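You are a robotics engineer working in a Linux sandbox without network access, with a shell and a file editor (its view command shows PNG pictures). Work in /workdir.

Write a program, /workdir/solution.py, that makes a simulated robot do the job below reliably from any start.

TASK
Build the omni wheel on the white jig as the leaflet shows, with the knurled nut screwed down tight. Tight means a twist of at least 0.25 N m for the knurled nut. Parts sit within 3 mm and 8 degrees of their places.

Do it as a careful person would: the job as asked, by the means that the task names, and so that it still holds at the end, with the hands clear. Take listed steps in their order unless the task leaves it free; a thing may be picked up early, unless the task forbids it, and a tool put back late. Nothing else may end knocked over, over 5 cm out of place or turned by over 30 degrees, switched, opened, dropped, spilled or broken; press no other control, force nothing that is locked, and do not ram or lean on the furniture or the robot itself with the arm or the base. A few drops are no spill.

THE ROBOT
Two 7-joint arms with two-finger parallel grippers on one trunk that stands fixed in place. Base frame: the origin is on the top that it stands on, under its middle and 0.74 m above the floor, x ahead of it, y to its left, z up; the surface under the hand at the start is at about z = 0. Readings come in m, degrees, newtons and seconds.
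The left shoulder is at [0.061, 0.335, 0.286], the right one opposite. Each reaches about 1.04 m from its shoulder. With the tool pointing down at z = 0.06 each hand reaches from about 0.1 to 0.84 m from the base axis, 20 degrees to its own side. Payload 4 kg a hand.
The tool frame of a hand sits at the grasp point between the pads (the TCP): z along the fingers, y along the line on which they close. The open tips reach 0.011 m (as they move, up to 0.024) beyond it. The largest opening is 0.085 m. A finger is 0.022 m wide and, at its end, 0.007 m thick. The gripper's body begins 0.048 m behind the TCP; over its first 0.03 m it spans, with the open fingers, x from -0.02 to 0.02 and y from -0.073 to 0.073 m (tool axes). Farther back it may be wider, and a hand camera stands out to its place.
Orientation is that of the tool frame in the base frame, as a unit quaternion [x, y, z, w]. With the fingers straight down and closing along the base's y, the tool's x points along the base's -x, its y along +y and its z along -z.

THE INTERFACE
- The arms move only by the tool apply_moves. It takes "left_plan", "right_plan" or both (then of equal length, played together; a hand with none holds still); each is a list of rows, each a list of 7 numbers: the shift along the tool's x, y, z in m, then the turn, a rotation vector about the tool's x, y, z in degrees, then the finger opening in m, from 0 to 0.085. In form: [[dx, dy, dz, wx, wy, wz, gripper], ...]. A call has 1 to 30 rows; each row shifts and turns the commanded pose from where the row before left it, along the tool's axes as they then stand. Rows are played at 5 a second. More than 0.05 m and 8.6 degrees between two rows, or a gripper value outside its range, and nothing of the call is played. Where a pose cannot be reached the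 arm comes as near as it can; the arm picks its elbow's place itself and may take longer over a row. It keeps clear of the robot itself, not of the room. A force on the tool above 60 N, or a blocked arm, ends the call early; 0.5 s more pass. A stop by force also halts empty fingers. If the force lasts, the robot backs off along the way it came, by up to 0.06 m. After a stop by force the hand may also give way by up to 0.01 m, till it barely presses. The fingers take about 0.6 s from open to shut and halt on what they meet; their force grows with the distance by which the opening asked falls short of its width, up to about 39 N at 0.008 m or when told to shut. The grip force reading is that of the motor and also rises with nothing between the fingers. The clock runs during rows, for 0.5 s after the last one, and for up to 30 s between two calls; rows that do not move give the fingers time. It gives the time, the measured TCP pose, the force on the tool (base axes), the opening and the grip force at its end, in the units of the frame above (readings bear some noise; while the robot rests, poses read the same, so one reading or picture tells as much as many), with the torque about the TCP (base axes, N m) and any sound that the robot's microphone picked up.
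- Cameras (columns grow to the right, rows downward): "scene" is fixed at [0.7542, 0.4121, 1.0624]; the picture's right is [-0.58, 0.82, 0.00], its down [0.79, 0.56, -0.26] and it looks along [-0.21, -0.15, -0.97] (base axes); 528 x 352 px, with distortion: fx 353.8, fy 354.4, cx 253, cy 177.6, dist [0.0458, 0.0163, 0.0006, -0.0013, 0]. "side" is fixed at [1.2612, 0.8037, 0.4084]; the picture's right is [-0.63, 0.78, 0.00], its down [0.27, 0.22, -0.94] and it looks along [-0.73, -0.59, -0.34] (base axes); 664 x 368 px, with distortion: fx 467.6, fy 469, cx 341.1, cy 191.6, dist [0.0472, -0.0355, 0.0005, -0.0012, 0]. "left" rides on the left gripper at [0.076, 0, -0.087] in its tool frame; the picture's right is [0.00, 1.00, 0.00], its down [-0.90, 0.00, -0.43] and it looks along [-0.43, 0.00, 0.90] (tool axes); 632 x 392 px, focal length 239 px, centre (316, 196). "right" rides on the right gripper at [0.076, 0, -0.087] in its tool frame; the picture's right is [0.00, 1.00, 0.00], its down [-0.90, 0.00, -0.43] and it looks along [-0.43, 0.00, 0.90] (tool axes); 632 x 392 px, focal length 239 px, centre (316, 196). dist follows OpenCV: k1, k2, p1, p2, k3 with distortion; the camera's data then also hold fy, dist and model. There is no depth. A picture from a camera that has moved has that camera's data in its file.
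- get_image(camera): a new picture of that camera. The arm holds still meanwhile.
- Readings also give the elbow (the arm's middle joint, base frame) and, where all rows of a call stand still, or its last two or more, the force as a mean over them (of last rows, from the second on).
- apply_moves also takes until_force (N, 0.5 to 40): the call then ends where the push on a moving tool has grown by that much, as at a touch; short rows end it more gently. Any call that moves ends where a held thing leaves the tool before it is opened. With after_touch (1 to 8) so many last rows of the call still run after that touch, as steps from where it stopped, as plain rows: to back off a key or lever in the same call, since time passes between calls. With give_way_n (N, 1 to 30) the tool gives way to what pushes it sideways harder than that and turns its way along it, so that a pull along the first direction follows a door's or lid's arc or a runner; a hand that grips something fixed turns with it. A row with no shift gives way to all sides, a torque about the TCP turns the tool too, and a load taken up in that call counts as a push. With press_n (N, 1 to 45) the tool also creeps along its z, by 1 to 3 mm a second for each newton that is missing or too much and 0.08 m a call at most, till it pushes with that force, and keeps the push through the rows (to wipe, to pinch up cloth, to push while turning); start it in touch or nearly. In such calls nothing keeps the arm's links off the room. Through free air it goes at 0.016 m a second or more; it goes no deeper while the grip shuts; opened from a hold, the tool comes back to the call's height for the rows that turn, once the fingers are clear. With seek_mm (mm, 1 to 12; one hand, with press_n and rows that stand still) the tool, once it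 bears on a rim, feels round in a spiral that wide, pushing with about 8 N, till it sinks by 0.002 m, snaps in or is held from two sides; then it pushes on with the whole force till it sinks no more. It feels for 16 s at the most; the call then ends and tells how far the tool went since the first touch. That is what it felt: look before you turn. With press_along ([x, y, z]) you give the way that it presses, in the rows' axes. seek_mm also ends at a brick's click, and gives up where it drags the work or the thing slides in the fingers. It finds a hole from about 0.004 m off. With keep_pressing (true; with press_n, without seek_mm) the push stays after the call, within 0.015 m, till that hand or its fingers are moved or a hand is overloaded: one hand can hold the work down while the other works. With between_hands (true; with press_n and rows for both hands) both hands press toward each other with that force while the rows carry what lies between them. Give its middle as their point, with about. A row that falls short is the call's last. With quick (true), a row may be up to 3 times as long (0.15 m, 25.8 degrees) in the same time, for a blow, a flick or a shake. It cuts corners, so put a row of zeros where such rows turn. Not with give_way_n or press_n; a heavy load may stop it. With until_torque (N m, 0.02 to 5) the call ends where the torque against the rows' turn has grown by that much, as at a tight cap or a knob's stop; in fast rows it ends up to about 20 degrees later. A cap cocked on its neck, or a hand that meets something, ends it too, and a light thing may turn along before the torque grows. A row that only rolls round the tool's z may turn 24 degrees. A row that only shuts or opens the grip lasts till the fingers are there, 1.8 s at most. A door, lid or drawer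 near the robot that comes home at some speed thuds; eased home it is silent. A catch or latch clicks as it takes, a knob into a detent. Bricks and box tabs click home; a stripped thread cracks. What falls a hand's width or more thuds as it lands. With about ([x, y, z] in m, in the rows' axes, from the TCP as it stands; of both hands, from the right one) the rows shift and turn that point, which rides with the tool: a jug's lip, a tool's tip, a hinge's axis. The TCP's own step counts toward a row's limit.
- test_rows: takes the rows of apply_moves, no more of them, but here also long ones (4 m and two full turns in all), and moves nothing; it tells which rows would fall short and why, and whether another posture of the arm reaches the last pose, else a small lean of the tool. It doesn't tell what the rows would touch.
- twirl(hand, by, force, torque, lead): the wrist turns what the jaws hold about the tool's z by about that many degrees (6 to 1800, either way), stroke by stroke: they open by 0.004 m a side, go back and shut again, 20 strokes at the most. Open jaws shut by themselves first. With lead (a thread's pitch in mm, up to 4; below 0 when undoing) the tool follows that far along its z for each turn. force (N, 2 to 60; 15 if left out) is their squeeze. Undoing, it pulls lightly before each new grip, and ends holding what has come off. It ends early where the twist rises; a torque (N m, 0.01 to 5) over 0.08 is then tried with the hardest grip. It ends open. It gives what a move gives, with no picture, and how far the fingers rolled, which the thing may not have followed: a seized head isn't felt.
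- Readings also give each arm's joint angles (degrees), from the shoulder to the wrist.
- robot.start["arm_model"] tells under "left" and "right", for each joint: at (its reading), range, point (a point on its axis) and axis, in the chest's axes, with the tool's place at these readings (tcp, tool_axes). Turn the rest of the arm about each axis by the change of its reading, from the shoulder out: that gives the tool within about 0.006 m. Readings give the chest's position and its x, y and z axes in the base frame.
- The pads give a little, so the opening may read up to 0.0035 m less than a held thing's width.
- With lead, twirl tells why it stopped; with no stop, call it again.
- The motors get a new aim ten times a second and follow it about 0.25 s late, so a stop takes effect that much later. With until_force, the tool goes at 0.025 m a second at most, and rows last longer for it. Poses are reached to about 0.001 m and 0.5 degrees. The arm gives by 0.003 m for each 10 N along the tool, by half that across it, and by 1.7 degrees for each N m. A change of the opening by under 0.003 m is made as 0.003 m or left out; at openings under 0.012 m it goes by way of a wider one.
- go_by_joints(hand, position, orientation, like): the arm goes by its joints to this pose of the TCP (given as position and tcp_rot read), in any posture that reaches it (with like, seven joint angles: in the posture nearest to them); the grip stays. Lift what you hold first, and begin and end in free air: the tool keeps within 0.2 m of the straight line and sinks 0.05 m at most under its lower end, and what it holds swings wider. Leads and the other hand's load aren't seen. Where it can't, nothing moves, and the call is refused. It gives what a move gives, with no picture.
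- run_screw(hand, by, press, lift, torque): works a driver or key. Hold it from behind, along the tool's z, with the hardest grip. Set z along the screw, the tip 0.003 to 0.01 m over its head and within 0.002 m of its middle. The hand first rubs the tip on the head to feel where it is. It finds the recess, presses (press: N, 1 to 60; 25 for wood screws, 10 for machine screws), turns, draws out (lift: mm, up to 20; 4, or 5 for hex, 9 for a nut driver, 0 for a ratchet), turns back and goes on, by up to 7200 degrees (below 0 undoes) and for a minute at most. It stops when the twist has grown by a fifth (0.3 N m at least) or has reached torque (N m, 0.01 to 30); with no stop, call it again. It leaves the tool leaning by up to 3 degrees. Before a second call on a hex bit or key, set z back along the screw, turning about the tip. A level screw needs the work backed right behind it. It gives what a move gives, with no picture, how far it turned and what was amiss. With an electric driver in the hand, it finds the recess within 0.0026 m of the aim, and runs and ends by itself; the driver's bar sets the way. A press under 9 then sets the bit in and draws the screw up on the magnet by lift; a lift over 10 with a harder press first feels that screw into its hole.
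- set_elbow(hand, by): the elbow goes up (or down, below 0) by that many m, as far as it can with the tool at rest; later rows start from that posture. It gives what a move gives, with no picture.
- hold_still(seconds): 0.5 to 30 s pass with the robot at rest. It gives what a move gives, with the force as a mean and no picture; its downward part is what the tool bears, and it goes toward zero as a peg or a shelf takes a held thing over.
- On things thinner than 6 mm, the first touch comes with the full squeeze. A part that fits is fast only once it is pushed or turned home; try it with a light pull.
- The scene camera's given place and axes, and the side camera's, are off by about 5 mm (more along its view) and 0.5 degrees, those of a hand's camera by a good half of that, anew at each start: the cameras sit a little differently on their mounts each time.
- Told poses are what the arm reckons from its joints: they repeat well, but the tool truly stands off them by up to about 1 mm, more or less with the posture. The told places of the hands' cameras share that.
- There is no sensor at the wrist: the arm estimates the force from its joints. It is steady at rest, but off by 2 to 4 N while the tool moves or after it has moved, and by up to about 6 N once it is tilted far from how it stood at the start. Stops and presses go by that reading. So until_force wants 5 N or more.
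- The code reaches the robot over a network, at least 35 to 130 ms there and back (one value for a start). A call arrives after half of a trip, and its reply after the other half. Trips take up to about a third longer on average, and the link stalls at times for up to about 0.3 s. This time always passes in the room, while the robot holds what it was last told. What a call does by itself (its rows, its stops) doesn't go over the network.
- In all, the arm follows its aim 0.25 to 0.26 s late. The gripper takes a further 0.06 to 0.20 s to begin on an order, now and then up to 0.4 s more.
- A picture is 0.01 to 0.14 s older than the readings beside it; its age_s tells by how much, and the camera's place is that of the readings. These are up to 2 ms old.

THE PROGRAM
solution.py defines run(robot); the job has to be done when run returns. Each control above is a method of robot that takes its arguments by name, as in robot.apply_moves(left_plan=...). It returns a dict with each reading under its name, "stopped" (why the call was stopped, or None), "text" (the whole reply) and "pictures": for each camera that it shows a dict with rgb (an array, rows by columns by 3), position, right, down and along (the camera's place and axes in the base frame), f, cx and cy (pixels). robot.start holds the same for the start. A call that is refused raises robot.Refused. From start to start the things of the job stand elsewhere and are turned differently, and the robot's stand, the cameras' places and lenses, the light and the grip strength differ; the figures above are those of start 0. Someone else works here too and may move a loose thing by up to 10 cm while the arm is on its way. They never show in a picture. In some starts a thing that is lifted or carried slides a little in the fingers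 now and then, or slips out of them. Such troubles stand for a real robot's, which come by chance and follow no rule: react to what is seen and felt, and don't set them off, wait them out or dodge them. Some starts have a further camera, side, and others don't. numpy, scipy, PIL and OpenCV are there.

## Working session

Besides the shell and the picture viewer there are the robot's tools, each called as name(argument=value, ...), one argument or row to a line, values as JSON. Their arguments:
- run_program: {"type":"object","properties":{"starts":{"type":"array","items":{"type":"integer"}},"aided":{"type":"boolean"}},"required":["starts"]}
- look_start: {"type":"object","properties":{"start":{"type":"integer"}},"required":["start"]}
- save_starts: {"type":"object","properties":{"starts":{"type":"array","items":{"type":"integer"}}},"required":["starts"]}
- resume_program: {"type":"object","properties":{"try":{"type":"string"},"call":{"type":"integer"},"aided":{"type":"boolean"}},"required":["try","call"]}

Start 0 reads:
t: 0.0
left_position: [0.4539, 0.4026, 0.3107]
left_tcp_rot: [0.0, 1.0, 0.001, 0.001]
left_force: [0.0, 0.0, 0.0]
left_wrist_torque: [0.0, 0.0, 0.0]
left_grip_width: 0.0853
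left_grip_force: 0.1
left_joint angles: [13.0, 13.6, 30.3, 91.7, -7.0, 76.5, -161.8]
left_elbow: [0.161, 0.3129, 0.6939]
right_position: [0.3759, -0.0144, 0.2954]
right_tcp_rot: [0.0, 1.0, 0.0, 0.0]
right_force: [0.0, 0.0, 0.0]
right_wrist_torque: [0.0, 0.0, 0.0]
right_grip_width: 0.0853
right_grip_force: 0.1
right_joint angles: [42.7, 19.8, -3.1, 84.3, 1.1, 75.9, 134.2]
right_elbow: [0.1679, -0.237, 0.6821]
chest position: [0.0001, -0.0001, 0.2858]
chest axes: [[1.0, -0.0002, 0.0], [0.0002, 1.0, 0.0], [0.0, 0.0, 1.0]]
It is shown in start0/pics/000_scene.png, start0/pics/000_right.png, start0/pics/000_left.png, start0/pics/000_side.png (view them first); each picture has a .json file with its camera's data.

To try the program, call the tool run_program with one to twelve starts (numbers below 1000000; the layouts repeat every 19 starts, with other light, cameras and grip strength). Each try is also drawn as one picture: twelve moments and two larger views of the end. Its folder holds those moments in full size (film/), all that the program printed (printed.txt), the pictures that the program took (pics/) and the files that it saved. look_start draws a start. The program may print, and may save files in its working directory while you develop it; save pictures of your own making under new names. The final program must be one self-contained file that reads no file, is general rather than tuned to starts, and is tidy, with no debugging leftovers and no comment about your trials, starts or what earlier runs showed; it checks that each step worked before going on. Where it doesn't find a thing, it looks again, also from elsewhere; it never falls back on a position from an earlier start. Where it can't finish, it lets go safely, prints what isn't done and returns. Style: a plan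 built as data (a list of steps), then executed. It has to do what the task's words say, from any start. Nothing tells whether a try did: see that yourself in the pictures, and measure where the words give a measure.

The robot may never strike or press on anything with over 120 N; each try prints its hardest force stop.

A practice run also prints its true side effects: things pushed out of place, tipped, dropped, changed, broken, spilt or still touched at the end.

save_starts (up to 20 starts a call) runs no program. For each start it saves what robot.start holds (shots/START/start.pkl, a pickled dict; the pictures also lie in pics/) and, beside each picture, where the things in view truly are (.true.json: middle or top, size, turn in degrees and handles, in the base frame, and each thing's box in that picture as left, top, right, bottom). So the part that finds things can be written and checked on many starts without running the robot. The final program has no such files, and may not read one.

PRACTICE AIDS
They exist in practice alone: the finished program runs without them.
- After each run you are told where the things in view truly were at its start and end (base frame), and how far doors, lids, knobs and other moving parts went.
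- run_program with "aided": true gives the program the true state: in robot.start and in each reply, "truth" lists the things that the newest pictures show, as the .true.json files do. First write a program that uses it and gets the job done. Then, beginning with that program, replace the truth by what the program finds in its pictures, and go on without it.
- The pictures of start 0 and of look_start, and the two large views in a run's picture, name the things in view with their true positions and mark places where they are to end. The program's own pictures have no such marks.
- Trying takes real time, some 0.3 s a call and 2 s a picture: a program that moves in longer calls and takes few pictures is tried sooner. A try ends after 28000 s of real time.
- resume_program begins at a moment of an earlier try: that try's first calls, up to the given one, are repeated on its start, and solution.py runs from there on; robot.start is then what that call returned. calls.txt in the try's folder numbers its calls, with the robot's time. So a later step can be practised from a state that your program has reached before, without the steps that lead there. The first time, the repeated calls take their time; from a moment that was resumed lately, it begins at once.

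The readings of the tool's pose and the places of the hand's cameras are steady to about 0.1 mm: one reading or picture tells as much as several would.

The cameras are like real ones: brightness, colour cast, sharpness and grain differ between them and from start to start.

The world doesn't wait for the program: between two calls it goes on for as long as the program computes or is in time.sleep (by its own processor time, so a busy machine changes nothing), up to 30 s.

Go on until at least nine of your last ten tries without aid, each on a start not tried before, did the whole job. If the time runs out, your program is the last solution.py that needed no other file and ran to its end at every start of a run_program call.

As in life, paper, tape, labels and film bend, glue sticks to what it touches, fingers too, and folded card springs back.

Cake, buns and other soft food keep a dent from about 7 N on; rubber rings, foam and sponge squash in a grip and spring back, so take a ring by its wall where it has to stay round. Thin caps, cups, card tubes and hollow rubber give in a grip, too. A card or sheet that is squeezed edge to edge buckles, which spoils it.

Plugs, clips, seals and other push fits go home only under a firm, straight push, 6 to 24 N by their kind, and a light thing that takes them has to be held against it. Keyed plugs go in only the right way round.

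```bash
cd /workdir; ls -laR . | head -60; for f in start0/pics/*.json; do echo $f; cat $f; echo; done; nproc; free -g; python3 -V
```

```text
.:
total 16
drwxr-xr-x  4 agent agent 4096 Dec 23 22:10 .
drwxr-xr-x 22 root  root  4096 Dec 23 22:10 ..
drwxr-xr-x  2 agent agent 4096 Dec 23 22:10 pics
drwxr-xr-x  3 agent agent 4096 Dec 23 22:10 start0

./pics:
total 8
drwxr-xr-x 2 agent agent 4096 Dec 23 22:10 .
drwxr-xr-x 4 agent agent 4096 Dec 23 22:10 ..

./start0:
total 12
drwxr-xr-x 3 agent agent 4096 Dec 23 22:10 .
drwxr-xr-x 4 agent agent 4096 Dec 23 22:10 ..
drwxr-xr-x 2 agent agent 4096 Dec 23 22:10 pics

./start0/pics:
total 1408
drwxr-xr-x 2 agent agent   4096 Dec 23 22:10 .
drwxr-xr-x 3 agent agent   4096 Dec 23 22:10 ..
-rw-r--r-- 1 agent agent    195 Jan  1  1970 000_left.json
-rw-r--r-- 1 agent agent 385886 Jan  1  1970 000_left.png
-rw-r--r-- 1 agent agent    194 Jan  1  1970 000_right.json
-rw-r--r-- 1 agent agent 395943 Jan  1  1970 000_right.png
-rw-r--r-- 1 agent agent    276 Jan  1  1970 000_scene.json
-rw-r--r-- 1 agent agent 275992 Jan  1  1970 000_scene.png
-rw-r--r-- 1 agent agent    276 Jan  1  1970 000_side.json
-rw-r--r-- 1 agent agent 349568 Jan  1  1970 000_side.png
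start0/pics/000_left.json
{"position": [0.3776, 0.4029, 0.3973], "right": [0.0001, 1.0, 0.0019], "down": [0.9013, -0.0008, 0.4332], "along": [0.4332, 0.0016, -0.9013], "f": 239.3, "cx": 316.0, "cy": 196.0, "age_s": 0.018}
start0/pics/000_right.json
{"position": [0.2981, -0.0127, 0.3836], "right": [0.0007, 1.0, 0.0], "down": [0.9022, -0.0006, 0.4313], "along": [0.4313, -0.0003, -0.9022], "f": 239.3, "cx": 316.0, "cy": 196.0, "age_s": 0.037}
start0/pics/000_scene.json
{"position": [0.7542, 0.4121, 1.0624], "right": [-0.5759, 0.8175, 0.0], "down": [0.7902, 0.5567, -0.2564], "along": [-0.2096, -0.1476, -0.9666], "f": 353.8, "cx": 253.0, "cy": 177.6, "fy": 354.4, "dist": [0.0458, 0.0163, 0.0006, -0.0013, 0], "model": "radial", "age_s": 0.083}
start0/pics/000_side.json
{"position": [1.2612, 0.8037, 0.4084], "right": [-0.628, 0.7782, 0.0], "down": [0.2674, 0.2158, -0.9391], "along": [-0.7308, -0.5897, -0.3436], "f": 467.6, "cx": 341.1, "cy": 191.6, "fy": 469.0, "dist": [0.0472, -0.0355, 0.0005, -0.0012, 0], "model": "radial", "age_s": 0.085}
2
               total        used        free      shared  buff/cache   available
Mem:               3           0           3           0           0           3
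Swap:              0           0           0
Python 3.13.15
```

View /workdir/start0/pics/000_scene.png

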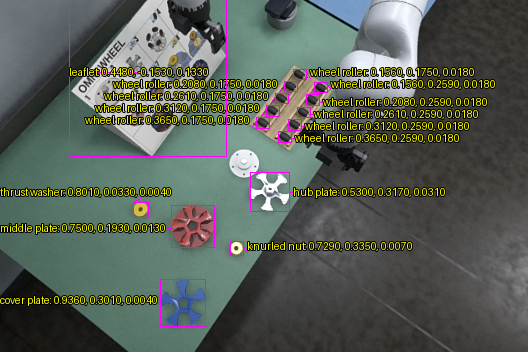

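View /workdir/start0/pics/000_right.png

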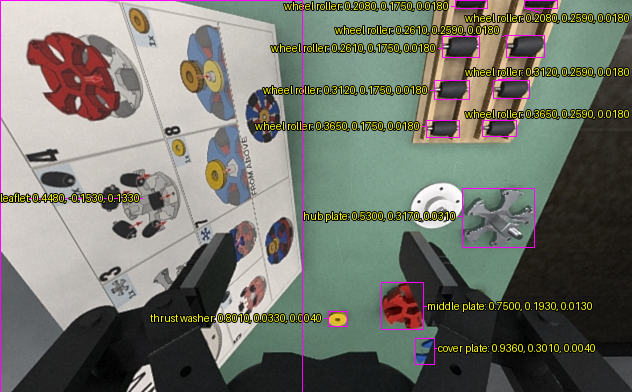

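View /workdir/start0/pics/000_left.png

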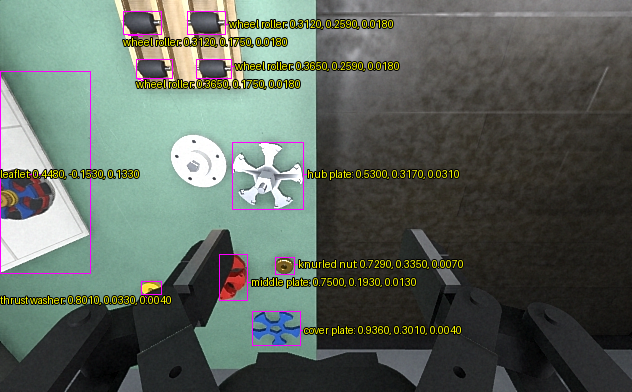

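View /workdir/start0/pics/000_side.png

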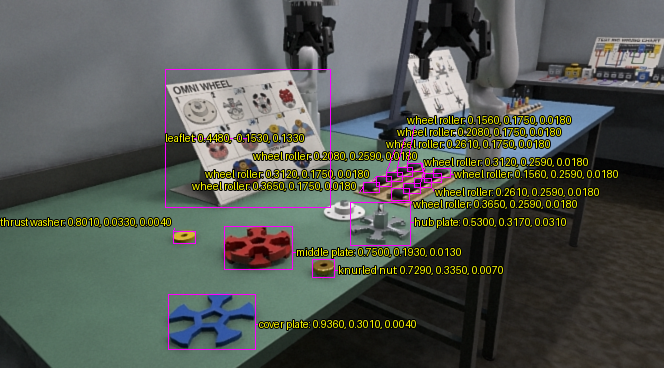

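save_starts(
  starts=[0,1,2,3,4,5,6,7,8,9,10,11,12,13,14,15,16,17,18],
)

```text
shots/0: start.pkl, pics/000_scene.true.json, pics/000_right.true.json, pics/000_left.true.json, pics/000_side.true.json
shots/1: start.pkl, pics/000_scene.true.json, pics/000_right.true.json, pics/000_left.true.json, pics/000_side.true.json
shots/2: start.pkl, pics/000_scene.true.json, pics/000_right.true.json, pics/000_left.true.json, pics/000_side.true.json
shots/3: start.pkl, pics/000_scene.true.json, pics/000_right.true.json, pics/000_left.true.json, pics/000_side.true.json
shots/4: start.pkl, pics/000_scene.true.json, pics/000_right.true.json, pics/000_left.true.json, pics/000_side.true.json
shots/5: start.pkl, pics/000_scene.true.json, pics/000_right.true.json, pics/000_left.true.json, pics/000_side.true.json
shots/6: start.pkl, pics/000_scene.true.json, pics/000_right.true.json, pics/000_left.true.json, pics/000_side.true.json
shots/7: start.pkl, pics/000_scene.true.json, pics/000_right.true.json, pics/000_left.true.json, pics/000_side.true.json
shots/8: start.pkl, pics/000_scene.true.json, pics/000_right.true.json, pics/000_left.true.json, pics/000_side.true.json
shots/9: start.pkl, pics/000_scene.true.json, pics/000_right.true.json, pics/000_left.true.json, pics/000_side.true.json
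shots/10: start.pkl, pics/000_scene.true.json, pics/000_right.true.json, pics/000_left.true.json, pics/000_side.true.json
shots/11: start.pkl, pics/000_scene.true.json, pics/000_right.true.json, pics/000_left.true.json, pics/000_side.true.json
shots/12: start.pkl, pics/000_scene.true.json, pics/000_right.true.json, pics/000_left.true.json, pics/000_side.true.json
shots/13: start.pkl, pics/000_scene.true.json, pics/000_right.true.json, pics/000_left.true.json, pics/000_side.true.json
shots/14: start.pkl, pics/000_scene.true.json, pics/000_right.true.json, pics/000_left.true.json, pics/000_side.true.json
shots/15: start.pkl, pics/000_scene.true.json, pics/000_right.true.json, pics/000_left.true.json, pics/000_side.true.json
shots/16: start.pkl, pics/000_scene.true.json, pics/000_right.true.json, pics/000_left.true.json, pics/000_side.true.json
shots/17: start.pkl, pics/000_scene.true.json, pics/000_right.true.json, pics/000_left.true.json, pics/000_side.true.json
shots/18: start.pkl, pics/000_scene.true.json, pics/000_right.true.json, pics/000_left.true.json, pics/000_side.true.json
```

```bash
cd /workdir; ls shots/0 shots/0/pics; cat shots/0/pics/000_scene.true.json; echo; python3 -c "
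import pickle
d=pickle.load(open('shots/0/start.pkl','rb'))
for k,v in d.items():
    if k!='pictures': print(k,v)
for k,v in d['pictures'].items(): print(k,{a:(b if a!='rgb' else b.shape) for a,b in v.items()})
"; pip list 2>/dev/null
```

```text
shots/0:
pics
start.pkl

shots/0/pics:
000_left.json
000_left.png
000_left.true.json
000_right.json
000_right.png
000_right.true.json
000_scene.json
000_scene.png
000_scene.true.json
000_side.json
000_side.png
000_side.true.json
{"time_s": 0.0, "things": [{"name": "hub plate", "centre": [0.53, 0.317, 0.031], "size": [0.118, 0.122, 0.062], "yaw": -10.0, "tilt": 0, "foot_top_z": [0.0, 0.063], "box": [250, 172, 289, 211]}, {"name": "middle plate", "centre": [0.75, 0.193, 0.013], "size": [0.121, 0.122, 0.025], "yaw": 87.0, "tilt": 0, "foot_top_z": [0.0, 0.025], "box": [171, 205, 214, 247]}, {"name": "cover plate", "centre": [0.936, 0.301, 0.004], "size": [0.118, 0.122, 0.008], "yaw": 5.0, "tilt": 0, "foot_top_z": [0.0, 0.008], "box": [160, 279, 205, 326]}, {"name": "thrust washer", "centre": [0.801, 0.033, 0.004], "size": [0.042, 0.042, 0.008], "yaw": -161.0, "tilt": 0, "foot_top_z": [0.0, 0.008], "box": [133, 202, 148, 217]}, {"name": "wheel roller", "centre": [0.365, 0.259, 0.018], "size": [0.024, 0.024, 0.047], "yaw": 180.0, "tilt": 90, "foot_top_z": [0.005, 0.032], "box": [278, 131, 291, 142]}, {"name": "wheel roller", "centre": [0.312, 0.259, 0.018], "size": [0.024, 0.024, 0.047], "yaw": 180.0, "tilt": 90, "foot_top_z": [0.005, 0.032], "box": [288, 119, 301, 130]}, {"name": "wheel roller", "centre": [0.261, 0.259, 0.018], "size": [0.024, 0.024, 0.047], "yaw": 180.0, "tilt": 90, "foot_top_z": [0.005, 0.032], "box": [297, 107, 310, 117]}, {"name": "wheel roller", "centre": [0.208, 0.259, 0.018], "size": [0.024, 0.024, 0.047], "yaw":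 180.0, "tilt": 90, "foot_top_z": [0.005, 0.032], "box": [306, 94, 319, 105]}, {"name": "wheel roller", "centre": [0.156, 0.259, 0.018], "size": [0.024, 0.024, 0.047], "yaw": 180.0, "tilt": 90, "foot_top_z": [0.005, 0.032], "box": [314, 82, 327, 92]}, {"name": "wheel roller", "centre": [0.365, 0.175, 0.018], "size": [0.024, 0.024, 0.047], "yaw": 180.0, "tilt": 90, "foot_top_z": [0.005, 0.032], "box": [256, 117, 269, 128]}, {"name": "wheel roller", "centre": [0.312, 0.175, 0.018], "size": [0.024, 0.024, 0.047], "yaw": 180.0, "tilt": 90, "foot_top_z": [0.005, 0.032], "box": [266, 105, 279, 116]}, {"name": "wheel roller", "centre": [0.261, 0.175, 0.018], "size": [0.024, 0.024, 0.047], "yaw": 180.0, "tilt": 90, "foot_top_z": [0.005, 0.032], "box": [275, 93, 288, 103]}, {"name": "wheel roller", "centre": [0.208, 0.175, 0.018], "size": [0.024, 0.024, 0.047], "yaw": 180.0, "tilt": 90, "foot_top_z": [0.005, 0.032], "box": [284, 81, 297, 91]}, {"name": "wheel roller", "centre": [0.156, 0.175, 0.018], "size": [0.024, 0.024, 0.047], "yaw": 180.0, "tilt": 90, "foot_top_z": [0.005, 0.032], "box": [293, 69, 306, 79]}, {"name": "knurled nut", "centre": [0.729, 0.335, 0.007], "size": [0.038, 0.038, 0.014], "yaw": -150.0, "tilt": 0, "foot_top_z": [0.0, 0.014], "box": [230, 241, 243, 255]}, {"name": "leaflet", "centre": [0.448, -0.153, 0.133], "size": [0.42, 0.193, 0.265], "yaw": -177.0, "tilt": 0, "foot_top_z": [0.0, 0.265], "box": [69, -9, 226, 156]}]}
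stopped None
text t: 0.0
left_position: [0.4539, 0.4026, 0.3107]
left_tcp_rot: [0.0, 1.0, 0.001, 0.001]
left_force: [0.0, 0.0, 0.0]
left_wrist_torque: [0.0, 0.0, 0.0]
left_grip_width: 0.0853
left_grip_force: 0.1
left_joint angles: [13.0, 13.6, 30.3, 91.7, -7.0, 76.5, -161.8]
left_elbow: [0.161, 0.3129, 0.6939]
right_position: [0.3759, -0.0144, 0.2954]
right_tcp_rot: [0.0, 1.0, 0.0, 0.0]
right_force: [0.0, 0.0, 0.0]
right_wrist_torque: [0.0, 0.0, 0.0]
right_grip_width: 0.0853
right_grip_force: 0.1
right_joint angles: [42.7, 19.8, -3.1, 84.3, 1.1, 75.9, 134.2]
right_elbow: [0.1679, -0.237, 0.6821]
chest position: [0.0001, -0.0001, 0.2858]
chest axes: [[1.0, -0.0002, 0.0], [0.0002, 1.0, 0.0], [0.0, 0.0, 1.0]]
t 0.0
left_position [0.4539, 0.4026, 0.3107]
left_tcp_rot [0.0, 1.0, 0.001, 0.001]
left_force [0.0, 0.0, 0.0]
left_wrist_torque [0.0, 0.0, 0.0]
left_grip_width 0.0853
left_grip_force 0.1
left_joint angles [13.0, 13.6, 30.3, 91.7, -7.0, 76.5, -161.8]
left_elbow [0.161, 0.3129, 0.6939]
right_position [0.3759, -0.0144, 0.2954]
right_tcp_rot [0.0, 1.0, 0.0, 0.0]
right_force [0.0, 0.0, 0.0]
right_wrist_torque [0.0, 0.0, 0.0]
right_grip_width 0.0853
right_grip_force 0.1
right_joint angles [42.7, 19.8, -3.1, 84.3, 1.1, 75.9, 134.2]
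right_elbow [0.1679, -0.237, 0.6821]
chest position [0.0001, -0.0001, 0.2858]
chest axes [[1.0, -0.0002, 0.0], [0.0002, 1.0, 0.0], [0.0, 0.0, 1.0]]
arm_model {'left': {'at': [13.0, 13.62, 30.3, 91.71, -6.97, 76.46, -161.8], 'range': [[-175.0, 175.0], [-126.0, 126.0], [-175.0, 175.0], [2.0, 145.0], [-175.0, 175.0], [-117.0, 117.0], [-175.0, 175.0]], 'point': [[0.06, 0.33, -0.1283], [0.0612, 0.3352, 0.0], [0.1109, 0.3303, 0.2045], [0.161, 0.3131, 0.4082], [0.3553, 0.3705, 0.359], [0.4533, 0.4025, 0.3344], [0.4536, 0.4026, 0.167]], 'axis': [[0.0, 0.0, -1.0], [0.2249, 0.9744, 0.0], [0.2294, -0.053, 0.9719], [-0.2836, 0.9515, 0.1188], [0.9238, 0.3044, -0.2323], [-0.3127, 0.9498, 0.0008], [0.0016, 0.0014, -1.0]], 'slides': [False, False, False, False, False, False, False], 'tcp': [0.4538, 0.4028, 0.0249], 'tool_axes': [[-1.0, -0.0005, -0.0016], [-0.0005, 1.0, 0.0014], [0.0016, 0.0014, -1.0]]}, 'right': {'at': [42.66, 19.84, -3.09, 84.34, 1.07, 75.88, 134.16], 'range': [[-175.0, 175.0], [-126.0, 126.0], [-175.0, 175.0], [2.0, 145.0], [-175.0, 175.0], [-117.0, 117.0], [-175.0, 175.0]], 'point': [[0.06, -0.33, -0.1283], [0.0636, -0.334, 0.0], [0.1205, -0.2902, 0.1979], [0.1685, -0.2374, 0.3959], [0.3047, -0.088, 0.3451], [0.3762, -0.0142, 0.3192], [0.376, -0.0141, 0.1517]], 'axis': [[0.0, 0.0, 1.0], [-0.6776, 0.7354, 0.0], [-0.2496, -0.23, -0.9406], [-0.7139, 0.7, 0.0183], [-0.6757, -0.6954, 0.2446], [-0.7172, 0.6969, 0.0001], [0.0005, 0.0003, 1.0]], 'slides': [False, False, False, False, False, False, False], 'tcp': [0.3759, -0.0142, 0.0097], 'tool_axes': [[-1.0, 0.0002, 0.0005], [0.0002, 1.0, -0.0003], [-0.0005, -0.0003, -1.0]]}}
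scene {'position': array([0.7542, 0.4121, 1.0624]), 'right': array([-0.5759,  0.8175,  0.    ]), 'down': array([ 0.7902,  0.5567, -0.2564]), 'along': array([-0.2096, -0.1476, -0.9666]), 'f': 353.8, 'cx': 253.0, 'cy': 177.6, 'fy': 354.4, 'dist': array([ 0.0458,  0.0163,  0.0006, -0.0013,  0.    ]), 'model': 'radial', 'age_s': 0.083, 'rgb': (352, 528, 3)}
right {'position': array([ 0.2981, -0.0127,  0.3836]), 'right': array([7.e-04, 1.e+00, 0.e+00]), 'down': array([ 9.022e-01, -6.000e-04,  4.313e-01]), 'along': array([ 4.313e-01, -3.000e-04, -9.022e-01]), 'f': 239.3, 'cx': 316.0, 'cy': 196.0, 'age_s': 0.037, 'rgb': (392, 632, 3)}
left {'position': array([0.3776, 0.4029, 0.3973]), 'right': array([1.0e-04, 1.0e+00, 1.9e-03]), 'down': array([ 9.013e-01, -8.000e-04,  4.332e-01]), 'along': array([ 0.4332,  0.0016, -0.9013]), 'f': 239.3, 'cx': 316.0, 'cy': 196.0, 'age_s': 0.018, 'rgb': (392, 632, 3)}
side {'position': array([1.2612, 0.8037, 0.4084]), 'right': array([-0.628 ,  0.7782,  0.    ]), 'down': array([ 0.2674,  0.2158, -0.9391]), 'along': array([-0.7308, -0.5897, -0.3436]), 'f': 467.6, 'cx': 341.1, 'cy': 191.6, 'fy': 469.0, 'dist': array([ 0.0472, -0.0355,  0.0005, -0.0012,  0.    ]), 'model': 'radial', 'age_s': 0.085, 'rgb': (368, 664, 3)}
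```

```bash
cd /workdir; python3 -c "
from PIL import Image
import os
W=Image.new('RGB',(528*4,352*5))
for i in range(19):
    im=Image.open(f'shots/{i}/pics/000_scene.png'); print(i,im.size, sorted(os.listdir(f'shots/{i}/pics'))[::3])
    W.paste(im.resize((528,352)),((i%4)*528,(i//4)*352))
W.save('m_scene.png')
"
```

```text
0 (528, 352) ['000_left.json', '000_right.json', '000_scene.json', '000_side.json']
1 (528, 352) ['000_left.json', '000_right.json', '000_scene.json', '000_side.json']
2 (528, 352) ['000_left.json', '000_right.json', '000_scene.json', '000_side.json']
3 (528, 352) ['000_left.json', '000_right.json', '000_scene.json', '000_side.json']
4 (528, 352) ['000_left.json', '000_right.json', '000_scene.json', '000_side.json']
5 (528, 352) ['000_left.json', '000_right.json', '000_scene.json', '000_side.json']
6 (528, 352) ['000_left.json', '000_right.json', '000_scene.json', '000_side.json']
7 (528, 352) ['000_left.json', '000_right.json', '000_scene.json', '000_side.json']
8 (528, 352) ['000_left.json', '000_right.json', '000_scene.json', '000_side.json']
9 (528, 352) ['000_left.json', '000_right.json', '000_scene.json', '000_side.json']
10 (528, 352) ['000_left.json', '000_right.json', '000_scene.json', '000_side.json']
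11 (528, 352) ['000_left.json', '000_right.json', '000_scene.json', '000_side.json']
12 (528, 352) ['000_left.json', '000_right.json', '000_scene.json', '000_side.json']
13 (528, 352) ['000_left.json', '000_right.json', '000_scene.json', '000_side.json']
14 (528, 352) ['000_left.json', '000_right.json', '000_scene.json', '000_side.json']
15 (528, 352) ['000_left.json', '000_right.json', '000_scene.json', '000_side.json']
16 (528, 352) ['000_left.json', '000_right.json', '000_scene.json', '000_side.json']
17 (528, 352) ['000_left.json', '000_right.json', '000_scene.json', '000_side.json']
18 (528, 352) ['000_left.json', '000_right.json', '000_scene.json', '000_side.json']
```

View /workdir/m_scene.png

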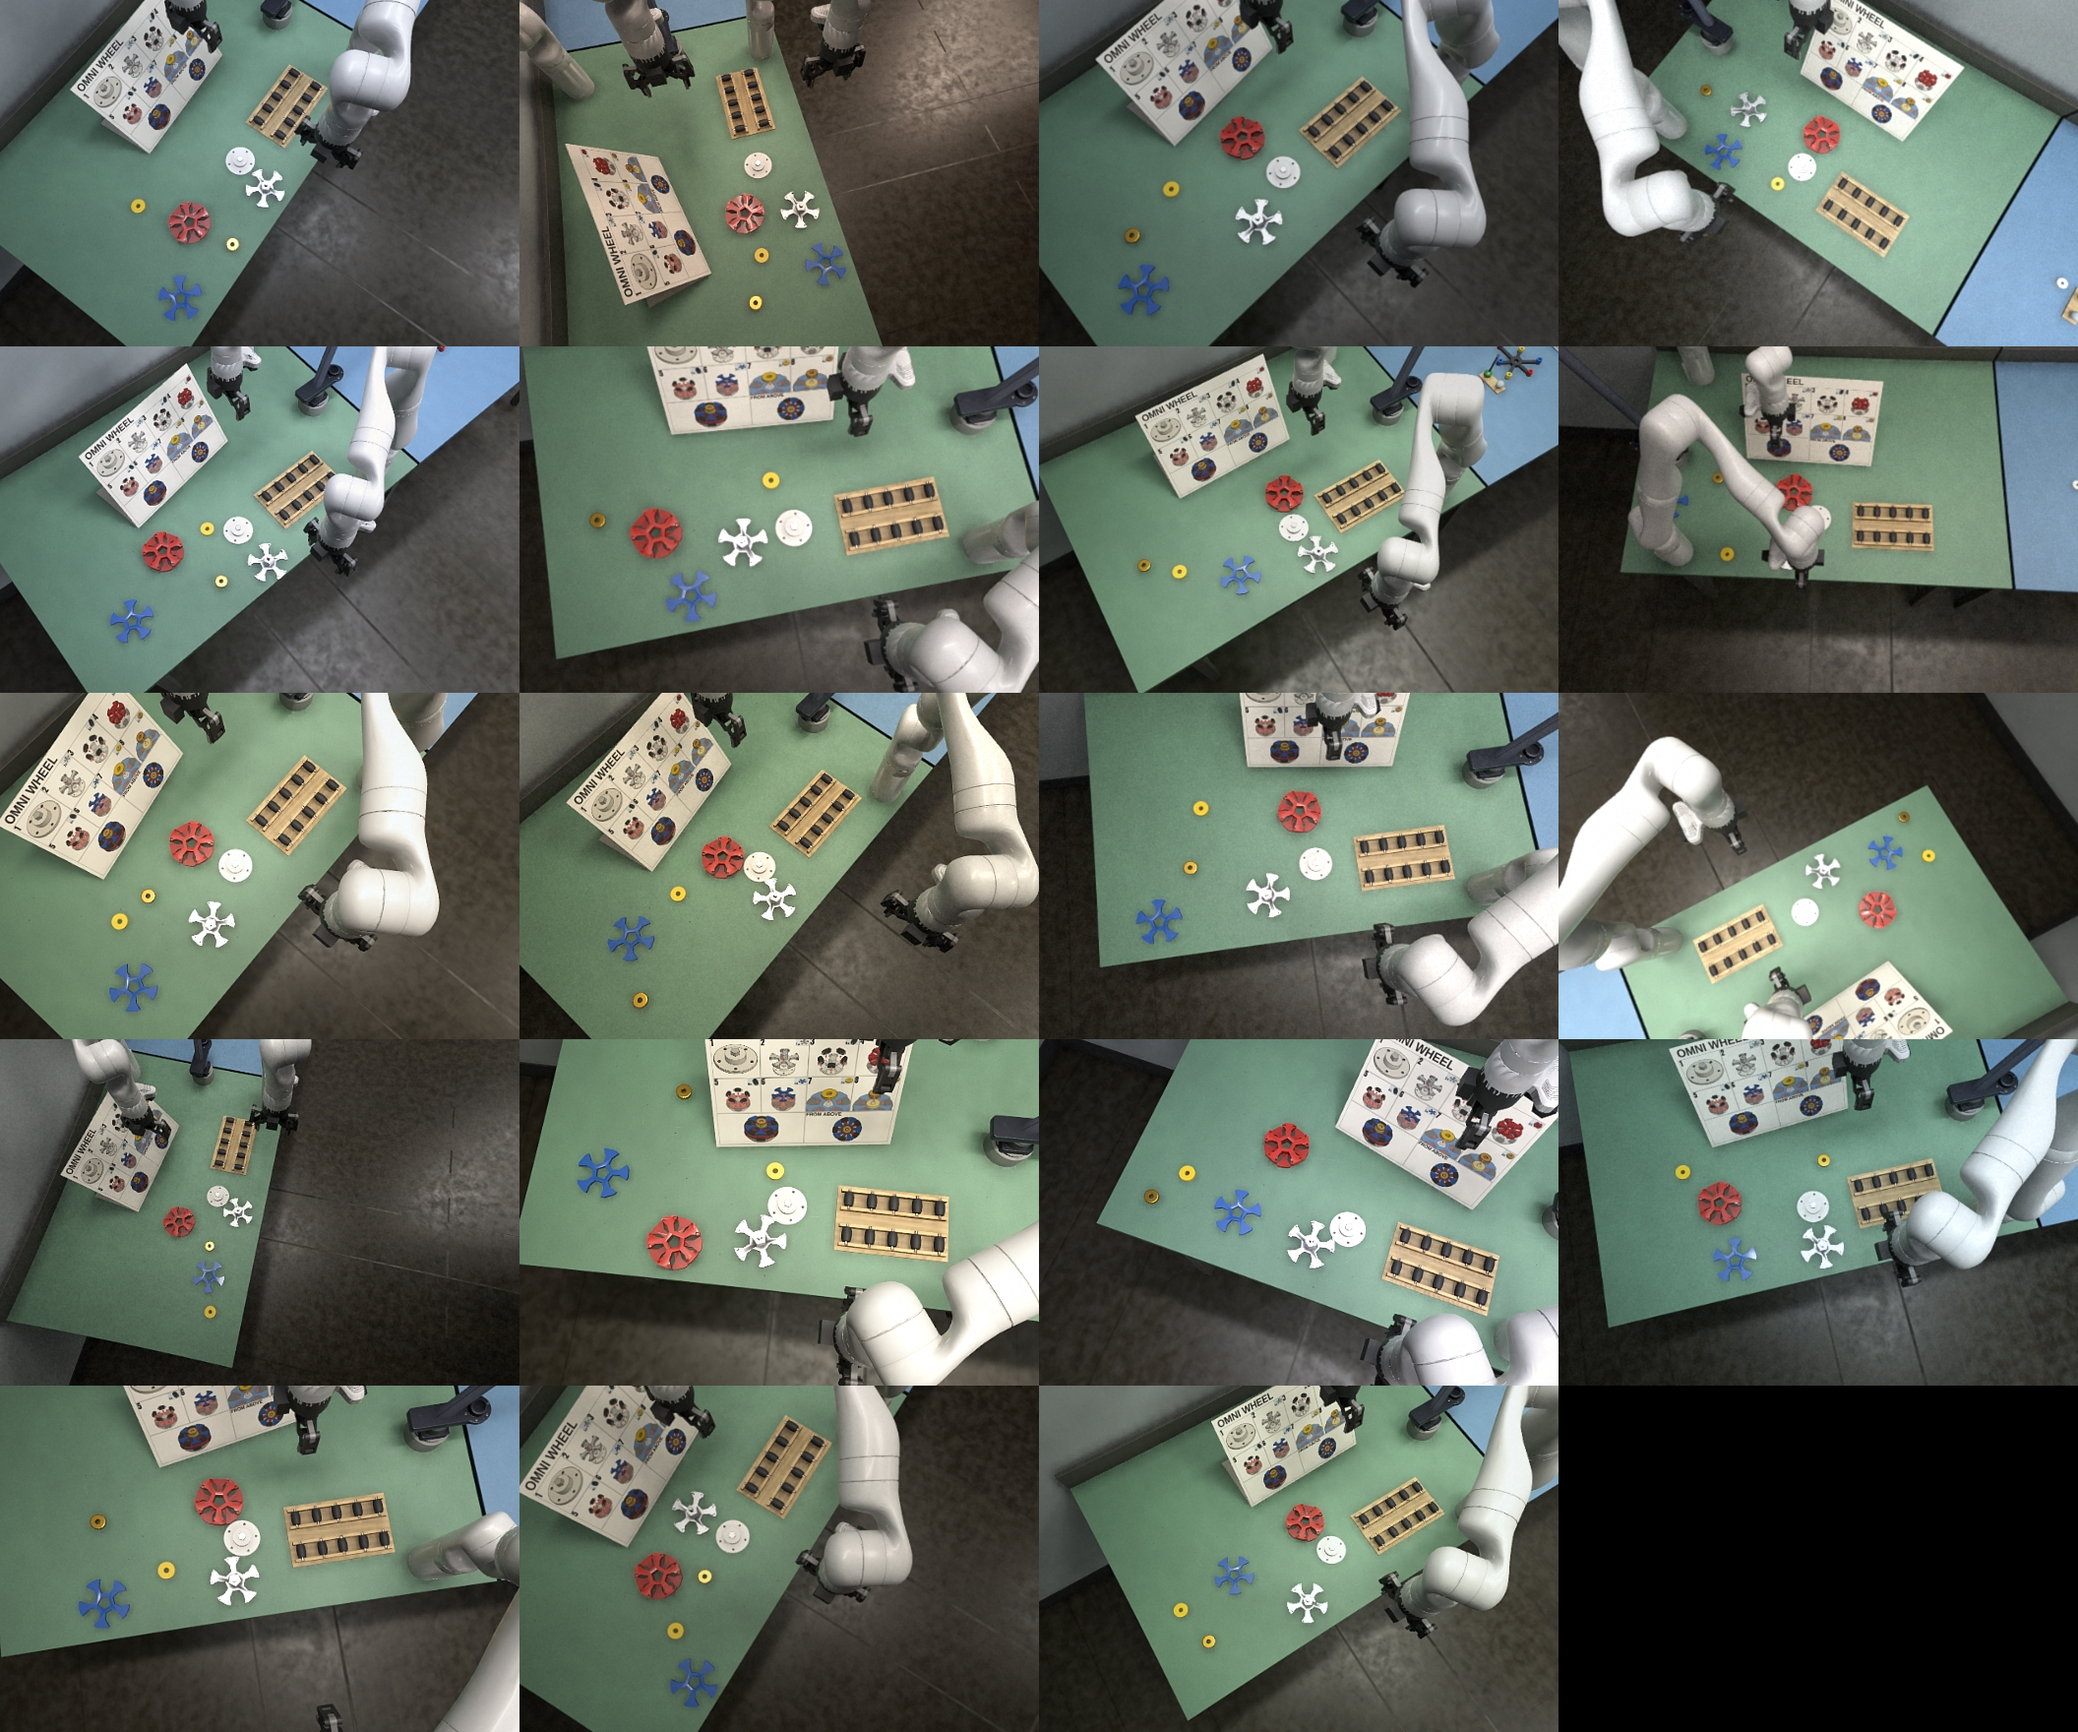

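```bash
cd /workdir; python3 -c "
import json,pickle,glob
for i in range(19):
    th={}
    for c in ['scene','side','left','right']:
        for t in json.load(open(f'shots/{i}/pics/000_{c}.true.json'))['things']:
            th[(t['name'],tuple(t['centre']))]=t
    d=pickle.load(open(f'shots/{i}/start.pkl','rb'))
    print('==',i,d['left_position'],d['right_position'],d['chest position'],list(d['pictures']), d['pictures']['scene']['position'])
    rol=[t for t in th.values() if t['name']=='wheel roller']
    print('  ',' | '.join(f\"{t['name'].split()[0]} {t['centre'][:2]} {t['size']} {t['yaw']:.0f}\" for t in th.values() if t['name']!='wheel roller'))
    xs=[t['centre'] for t in rol]
    print('   rollers',len(rol),xs[0],xs[4],xs[-1],rol[0]['size'],set(t['yaw'] for t in rol))
"; python3 -c "
import numpy,scipy,cv2,PIL;print(numpy.__version__,scipy.__version__,cv2.__version__,PIL.__version__)
import importlib
for m in ['matplotlib','sklearn','skimage','torch','mujoco','numba']:
    try: importlib.import_module(m); print(m,'yes')
    except Exception as e: print(m,'no')
"
```

```text
== 0 [0.4539, 0.4026, 0.3107] [0.3759, -0.0144, 0.2954] [0.0001, -0.0001, 0.2858] ['scene', 'right', 'left', 'side'] [0.7542 0.4121 1.0624]
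   hub [0.53, 0.317] [0.118, 0.122, 0.062] -10 | middle [0.75, 0.193] [0.121, 0.122, 0.025] 87 | cover [0.936, 0.301] [0.118, 0.122, 0.008] 5 | thrust [0.801, 0.033] [0.042, 0.042, 0.008] -161 | knurled [0.729, 0.335] [0.038, 0.038, 0.014] -150 | leaflet [0.448, -0.153] [0.42, 0.193, 0.265] -177
   rollers 10 [0.365, 0.259, 0.018] [0.156, 0.259, 0.018] [0.156, 0.175, 0.018] [0.024, 0.024, 0.047] {180.0}
== 1 [0.4459, 0.4067, 0.3231] [0.3755, 0.0177, 0.3316] [0.0001, -0.0001, 0.2859] ['scene', 'right', 'left', 'side'] [0.882  0.1318 1.0157]
   hub [0.683, 0.291] [0.118, 0.122, 0.062] 94 | middle [0.653, 0.121] [0.121, 0.122, 0.025] 14 | cover [0.862, 0.319] [0.118, 0.122, 0.008] -27 | thrust [0.789, 0.14] [0.042, 0.042, 0.008] -34 | knurled [0.912, 0.09] [0.038, 0.038, 0.014] -108 | leaflet [0.617, -0.158] [0.42, 0.193, 0.265] -167
   rollers 10 [0.365, 0.259, 0.018] [0.156, 0.259, 0.018] [0.156, 0.175, 0.018] [0.024, 0.024, 0.047] {180.0}
== 2 [0.5379, 0.5301, 0.251] [0.3762, 0.0127, 0.2814] [-0.0, -0.0001, 0.2857] ['scene', 'right', 'left', 'side'] [0.7593 0.4918 1.0684]
   hub [0.646, 0.263] [0.118, 0.122, 0.062] -103 | middle [0.521, 0.053] [0.121, 0.122, 0.025] -45 | cover [0.964, 0.194] [0.118, 0.122, 0.008] -64 | thrust [0.757, 0.035] [0.042, 0.042, 0.008] -76 | knurled [0.904, 0.069] [0.038, 0.038, 0.014] 93 | leaflet [0.478, -0.182] [0.42, 0.193, 0.265] -172
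   rollers 10 [0.365, 0.259, 0.018] [0.156, 0.259, 0.018] [0.156, 0.175, 0.018] [0.024, 0.024, 0.047] {180.0}
== 3 [0.3762, -0.0002, 0.3527] [0.4329, -0.4542, 0.303] [-0.0, -0.0001, 0.2859] ['scene', 'right', 'left', 'side'] [ 0.6271 -0.3702  1.0502]
   hub [0.237, -0.143] [0.118, 0.122, 0.062] 112 | middle [0.488, -0.077] [0.121, 0.122, 0.025] -155 | cover [0.252, -0.309] [0.118, 0.122, 0.008] -82 | thrust [0.461, -0.293] [0.042, 0.042, 0.008] 56 | knurled [0.077, -0.169] [0.038, 0.038, 0.014] -2 | leaflet [0.514, 0.158] [0.42, 0.193, 0.265] -1
   rollers 10 [0.636, -0.259, 0.018] [0.844, -0.259, 0.018] [0.844, -0.175, 0.018] [0.024, 0.024, 0.047] {0.0}
== 4 [0.4617, 0.4838, 0.3039] [0.3754, 0.0139, 0.3279] [-0.0, 0.0, 0.2859] ['scene', 'right', 'left', 'side'] [0.8494 0.6481 1.3682]
   hub [0.503, 0.341] [0.118, 0.122, 0.062] 59 | middle [0.725, 0.113] [0.121, 0.122, 0.025] 28 | cover [0.915, 0.222] [0.118, 0.122, 0.008] -118 | thrust [0.576, 0.137] [0.042, 0.042, 0.008] 31 | knurled [0.649, 0.298] [0.038, 0.038, 0.014] 40 | leaflet [0.547, -0.131] [0.42, 0.193, 0.265] -170
   rollers 10 [0.365, 0.259, 0.018] [0.156, 0.259, 0.018] [0.156, 0.175, 0.018] [0.024, 0.024, 0.047] {180.0}
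== 5 [0.4146, 0.4695, 0.2982] [0.3759, 0.0273, 0.2739] [0.0, 0.0001, 0.2858] ['scene', 'right', 'left', 'side'] [0.6007 0.364  1.1001]
   hub [0.635, 0.216] [0.118, 0.122, 0.062] 6 | middle [0.841, 0.153] [0.121, 0.122, 0.025] -12 | cover [0.783, 0.32] [0.118, 0.122, 0.008] 86 | thrust [0.538, 0.072] [0.042, 0.042, 0.008] -147 | knurled [0.979, 0.093] [0.038, 0.038, 0.014] -172 | leaflet [0.549, -0.173] [0.42, 0.193, 0.265] 175
   rollers 10 [0.364, 0.259, 0.018] [0.156, 0.259, 0.018] [0.156, 0.175, 0.018] [0.024, 0.024, 0.047] {180.0, -180.0}
== 6 [0.5016, 0.566, 0.2687] [0.3733, 0.0449, 0.2869] [-0.0, 0.0, 0.2859] ['scene', 'right', 'left', 'side'] [0.8231 0.6899 1.366 ]
   hub [0.491, 0.319] [0.118, 0.122, 0.062] -151 | middle [0.471, 0.088] [0.121, 0.122, 0.025] 166 | cover [0.72, 0.247] [0.118, 0.122, 0.008] -148 | thrust [0.872, 0.147] [0.042, 0.042, 0.008] 16 | knurled [0.954, 0.076] [0.038, 0.038, 0.014] -49 | leaflet [0.557, -0.176] [0.42, 0.193, 0.265] -178
   rollers 10 [0.365, 0.259, 0.018] [0.156, 0.259, 0.018] [0.156, 0.175, 0.018] [0.024, 0.024, 0.047] {180.0}
== 7 [0.3748, -0.0276, 0.26] [0.4646, -0.4206, 0.2614] [0.0001, 0.0001, 0.2858] ['scene', 'right', 'left', 'side'] [ 0.4992 -0.6957  1.4573]
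   hub [0.413, -0.312] [0.118, 0.122, 0.062] -61 | middle [0.416, -0.117] [0.121, 0.122, 0.025] 86 | cover [0.006, -0.162] [0.118, 0.122, 0.008] -140 | thrust [0.215, -0.333] [0.042, 0.042, 0.008] -114 | knurled [0.16, -0.074] [0.038, 0.038, 0.014] -54 | leaflet [0.463, 0.094] [0.42, 0.193, 0.265] -2
   rollers 10 [0.636, -0.259, 0.018] [0.845, -0.259, 0.018] [0.845, -0.175, 0.018] [0.024, 0.024, 0.047] {0.0}
== 8 [0.5108, 0.4533, 0.3285] [0.3766, -0.0065, 0.3212] [-0.0, 0.0002, 0.2858] ['scene', 'right', 'left', 'side'] [0.6399 0.3719 1.0845]
   hub [0.666, 0.258] [0.118, 0.122, 0.062] 35 | middle [0.538, 0.073] [0.121, 0.122, 0.025] 142 | cover [0.913, 0.211] [0.118, 0.122, 0.008] -101 | thrust [0.818, 0.07] [0.042, 0.042, 0.008] 13 | knurled [0.721, 0.081] [0.038, 0.038, 0.014] -114 | leaflet [0.58, -0.179] [0.42, 0.193, 0.265] -168
   rollers 10 [0.365, 0.259, 0.018] [0.156, 0.259, 0.018] [0.156, 0.175, 0.018] [0.024, 0.024, 0.047] {180.0}
== 9 [0.4733, 0.5847, 0.2735] [0.3753, -0.0261, 0.2835] [-0.0002, -0.0001, 0.2858] ['scene', 'right', 'left', 'side'] [0.7735 0.4612 1.0723]
   hub [0.552, 0.298] [0.118, 0.122, 0.062] 125 | middle [0.554, 0.104] [0.121, 0.122, 0.025] 144 | cover [0.881, 0.071] [0.118, 0.122, 0.008] -172 | thrust [0.715, 0.081] [0.042, 0.042, 0.008] -119 | knurled [0.975, 0.208] [0.038, 0.038, 0.014] 95 | leaflet [0.525, -0.152] [0.42, 0.193, 0.265] -171
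   rollers 10 [0.365, 0.259, 0.018] [0.156, 0.259, 0.018] [0.156, 0.175, 0.018] [0.024, 0.024, 0.047] {180.0}
== 10 [0.4268, 0.4594, 0.2771] [0.4575, -0.0463, 0.2449] [-0.0, 0.0, 0.2857] ['scene', 'right', 'left', 'side'] [0.5987 0.3824 1.0921]
   hub [0.648, 0.272] [0.118, 0.122, 0.062] -3 | middle [0.53, 0.048] [0.121, 0.122, 0.025] -137 | cover [0.952, 0.303] [0.118, 0.122, 0.008] -20 | thrust [0.807, 0.0] [0.042, 0.042, 0.008] 164 | knurled [0.852, 0.168] [0.038, 0.038, 0.014] 85 | leaflet [0.441, -0.175] [0.42, 0.193, 0.265] 173
   rollers 10 [0.365, 0.259, 0.018] [0.156, 0.259, 0.018] [0.156, 0.175, 0.018] [0.024, 0.024, 0.047] {180.0}
== 11 [0.4366, 0.4502, 0.3341] [0.3751, 0.0327, 0.2538] [-0.0, -0.0001, 0.2857] ['scene', 'right', 'left', 'side'] [0.4986 0.1653 1.1009]
   hub [0.625, 0.295] [0.118, 0.122, 0.062] 40 | middle [0.725, 0.096] [0.121, 0.122, 0.025] 173 | cover [0.85, 0.252] [0.118, 0.122, 0.008] -96 | thrust [0.979, 0.174] [0.042, 0.042, 0.008] -42 | knurled [0.974, 0.335] [0.038, 0.038, 0.014] -178 | leaflet [0.472, -0.179] [0.42, 0.193, 0.265] -176
   rollers 10 [0.365, 0.259, 0.018] [0.156, 0.259, 0.018] [0.156, 0.175, 0.018] [0.024, 0.024, 0.047] {180.0}
== 12 [0.3921, 0.3753, 0.3072] [0.46, -0.021, 0.2457] [0.0001, 0.0001, 0.2859] ['scene', 'right', 'left', 'side'] [0.8782 0.406  1.0977]
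   hub [0.607, 0.298] [0.118, 0.122, 0.062] 103 | middle [0.694, 0.077] [0.121, 0.122, 0.025] 145 | cover [0.878, 0.244] [0.118, 0.122, 0.008] 11 | thrust [1.0, 0.28] [0.042, 0.042, 0.008] -118 | knurled [0.764, 0.219] [0.038, 0.038, 0.014] -83 | leaflet [0.466, -0.166] [0.42, 0.193, 0.265] 172
   rollers 10 [0.415, 0.259, 0.018] [0.206, 0.259, 0.018] [0.206, 0.175, 0.018] [0.024, 0.024, 0.047] {180.0}
== 13 [0.3956, 0.4865, 0.2914] [0.375, 0.0297, 0.3477] [0.0, 0.0, 0.2857] ['scene', 'right', 'left', 'side'] [0.5253 0.5024 1.0872]
   hub [0.559, 0.294] [0.118, 0.122, 0.062] -67 | middle [0.752, 0.318] [0.121, 0.122, 0.025] 147 | cover [0.95, 0.169] [0.118, 0.122, 0.008] -29 | thrust [0.542, 0.12] [0.042, 0.042, 0.008] 124 | knurled [0.788, -0.059] [0.038, 0.038, 0.014] 102 | leaflet [0.494, -0.047] [0.42, 0.193, 0.265] -173
   rollers 10 [0.365, 0.259, 0.018] [0.156, 0.259, 0.018] [0.156, 0.175, 0.018] [0.024, 0.024, 0.047] {180.0}
== 14 [0.3925, 0.4892, 0.2932] [0.3738, 0.0418, 0.3551] [0.0, -0.0, 0.2859] ['scene', 'right', 'left', 'side'] [0.5565 0.5251 1.0646]
   hub [0.583, 0.274] [0.118, 0.122, 0.062] -127 | middle [0.73, 0.038] [0.121, 0.122, 0.025] -6 | cover [0.788, 0.257] [0.118, 0.122, 0.008] 63 | thrust [0.951, 0.2] [0.042, 0.042, 0.008] -111 | knurled [1.01, 0.292] [0.038, 0.038, 0.014] -164 | leaflet [0.397, -0.102] [0.42, 0.193, 0.265] 165
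   rollers 10 [0.365, 0.259, 0.018] [0.156, 0.259, 0.018] [0.156, 0.175, 0.018] [0.024, 0.024, 0.047] {180.0}
== 15 [0.3835, 0.3856, 0.3071] [0.3758, 0.0192, 0.3091] [0.0, 0.0001, 0.2858] ['scene', 'right', 'left', 'side'] [0.5774 0.4071 1.1031]
   hub [0.508, 0.32] [0.118, 0.122, 0.062] -163 | middle [0.762, 0.135] [0.121, 0.122, 0.025] 177 | cover [0.753, 0.304] [0.118, 0.122, 0.008] 44 | thrust [0.85, 0.02] [0.042, 0.042, 0.008] -128 | knurled [0.443, 0.076] [0.038, 0.038, 0.014] -56 | leaflet [0.551, -0.147] [0.42, 0.193, 0.265] -176
   rollers 10 [0.365, 0.259, 0.018] [0.156, 0.259, 0.018] [0.156, 0.175, 0.018] [0.024, 0.024, 0.047] {180.0}
== 16 [0.4236, 0.6216, 0.3343] [0.3718, 0.0584, 0.2954] [-0.0, -0.0001, 0.2859] ['scene', 'right', 'left', 'side'] [0.525  0.3951 1.054 ]
   hub [0.539, 0.308] [0.118, 0.122, 0.062] -127 | middle [0.548, 0.103] [0.121, 0.122, 0.025] 9 | cover [0.863, 0.312] [0.118, 0.122, 0.008] 5 | thrust [0.702, 0.255] [0.042, 0.042, 0.008] -6 | knurled [0.854, 0.11] [0.038, 0.038, 0.014] -127 | leaflet [0.499, -0.145] [0.42, 0.193, 0.265] -169
   rollers 10 [0.365, 0.259, 0.018] [0.156, 0.259, 0.018] [0.156, 0.175, 0.018] [0.024, 0.024, 0.047] {180.0}
== 17 [0.5043, 0.4579, 0.2614] [0.3748, 0.0257, 0.2517] [-0.0, -0.0, 0.2857] ['scene', 'right', 'left', 'side'] [0.6243 0.386  1.0554]
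   hub [0.51, 0.078] [0.118, 0.122, 0.062] 167 | middle [0.701, 0.094] [0.121, 0.122, 0.025] 0 | cover [0.88, 0.328] [0.118, 0.122, 0.008] 98 | thrust [0.798, 0.213] [0.042, 0.042, 0.008] 120 | knurled [0.637, 0.199] [0.038, 0.038, 0.014] -42 | leaflet [0.478, -0.129] [0.42, 0.193, 0.265] -177
   rollers 10 [0.365, 0.259, 0.018] [0.156, 0.259, 0.018] [0.156, 0.175, 0.018] [0.024, 0.024, 0.047] {180.0}
== 18 [0.5254, 0.4496, 0.2716] [0.3754, -0.0231, 0.3064] [0.0, -0.0, 0.2858] ['scene', 'right', 'left', 'side'] [0.7895 0.4155 1.0878]
   hub [0.657, 0.302] [0.118, 0.122, 0.062] 22 | middle [0.527, 0.084] [0.121, 0.122, 0.025] 46 | cover [0.805, 0.108] [0.118, 0.122, 0.008] -80 | thrust [0.992, 0.121] [0.042, 0.042, 0.008] 18 | knurled [0.964, 0.247] [0.038, 0.038, 0.014] 32 | leaflet [0.436, -0.158] [0.42, 0.193, 0.265] -178
   rollers 10 [0.365, 0.259, 0.018] [0.156, 0.259, 0.018] [0.156, 0.175, 0.018] [0.024, 0.024, 0.047] {180.0}
2.3.5 1.16.1 4.12.0 12.3.0
matplotlib no
sklearn no
skimage no
torch no
mujoco yes
numba no
```

```bash
mkdir -p /workdir/dev && cd /workdir && cat > dev/base.py <<'EOF'
import numpy as np, pickle, math
from scipy.spatial.transform import Rotation as Rot
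CAM_P=np.array([0.076,0,-0.087]); 
CAM_R=np.array([[0,1,0],[-0.902,0,-0.431],[-0.431,0,0.902]]).T  # columns right, down, along in tool
def down(yaw):
    return Rot.from_euler('z',yaw,degrees=True).as_matrix()@np.diag([-1.,1,-1])
class Arm:
    def __init__(s,robot,hand):
        s.r=robot; s.h=hand; s.upd(robot.start); s.g=0.085
        s.cp=s.p.copy(); s.cR=s.R.copy()
    def upd(s,d):
        s.d=d; s.p=np.array(d[s.h+'_position']); s.R=Rot.from_quat(d[s.h+'_tcp_rot']).as_matrix()
    def rows(s,p,R,g=None,step=0.04,ang=8,p0=None,R0=None):
        p0=s.p if p0 is None else p0; R0=s.R if R0 is None else R0
        g=s.g if g is None else g
        rv=Rot.from_matrix(R0.T@R).as_rotvec(degrees=True)
        n=max(1,int(np.ceil(max(np.linalg.norm(p-p0)/step,np.linalg.norm(rv)/ang))))
        out=[];Rc=R0.copy();dR=Rot.from_rotvec(rv/n,degrees=True).as_matrix()
        for i in range(n):
            out.append([*map(float,Rc.T@(p-p0)/n),*map(float,rv/n),float(g)]); Rc=Rc@dR
        return out
    def play(s,rows,**k):
        for i in range(0,len(rows),30):
            d=s.r.apply_moves(**{s.h+'_plan':rows[i:i+30]},**k); s.upd(d)
            if d['stopped']: print('STOP',d['stopped']); break
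        return d
    def go(s,p,R=None,g=None,step=0.04,ang=8,**k):
        p=np.array(p,float); R=s.R if R is None else R
        if g is not None: s.g=g
        d=s.play(s.rows(p,R,g,step,ang),**k)
        print(s.h,'go',p.round(4),'err',((s.p-p)*1000).round(1),Rot.from_matrix(R.T@s.R).as_rotvec(degrees=True).round(2),'F',d[s.h+'_force'],'w',d[s.h+'_grip_width'],'t',d['t'],list(d['pictures']))
        return d
    def cam_pose(s,eye,target,up):
        a=np.array(target,float)-eye; a/=np.linalg.norm(a)
        r=np.cross(a,up); r/=np.linalg.norm(r); dn=np.cross(a,r)
        R=np.array([r,dn,a]).T@np.linalg.inv(CAM_R)
        R=Rot.from_matrix(R).as_matrix()
        return np.array(eye)-R@CAM_P,R
    def snap(s,name,cam=None):
        d=s.r.get_image(camera=cam or s.h)
        pickle.dump(d,open(name+'.pkl','wb'))
        return d
def truth(d):
    return d['truth']
EOF
cat > dev/e1.py <<'EOF'
def run(robot):
    print(robot.start.keys()); print(robot.start['truth'])
    L=Arm(robot,'left'); Rr=Arm(robot,'right')
    Rr.go([0.2,-0.3,0.45])
    # leaflet
    n=np.array([0,0.8,0.6])
    for k,(c,dist) in enumerate([([0.448,-0.14,0.14],0.27),([0.56,-0.165,0.185],0.15),([0.36,-0.175,0.185],0.15),([0.56,-0.125,0.11],0.15),([0.36,-0.135,0.11],0.15)]):
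        c=np.array(c)
        p,R=L.cam_pose(c+n*dist,c,[0,0,-1])
        print(p,R.round(2))
        if k==0:
            print(robot.test_rows(left_plan=L.rows(p,R,step=4,ang=360))['text'])
            L.go(p+[0,0.05,0.1],R)
        L.go(p,R)
        d=L.snap(f'leaf{k}')
    print(d['text'])
EOF
cat dev/base.py dev/e1.py > solution.py
python3 - <<'EOF'
from PIL import Image
im=Image.open('/workdir/shots/13/pics/000_scene.png').crop((180,0,400,120)).resize((1320,720),Image.LANCZOS); im.save('/workdir/t.png')
EOF
```

```text
(no output)
```

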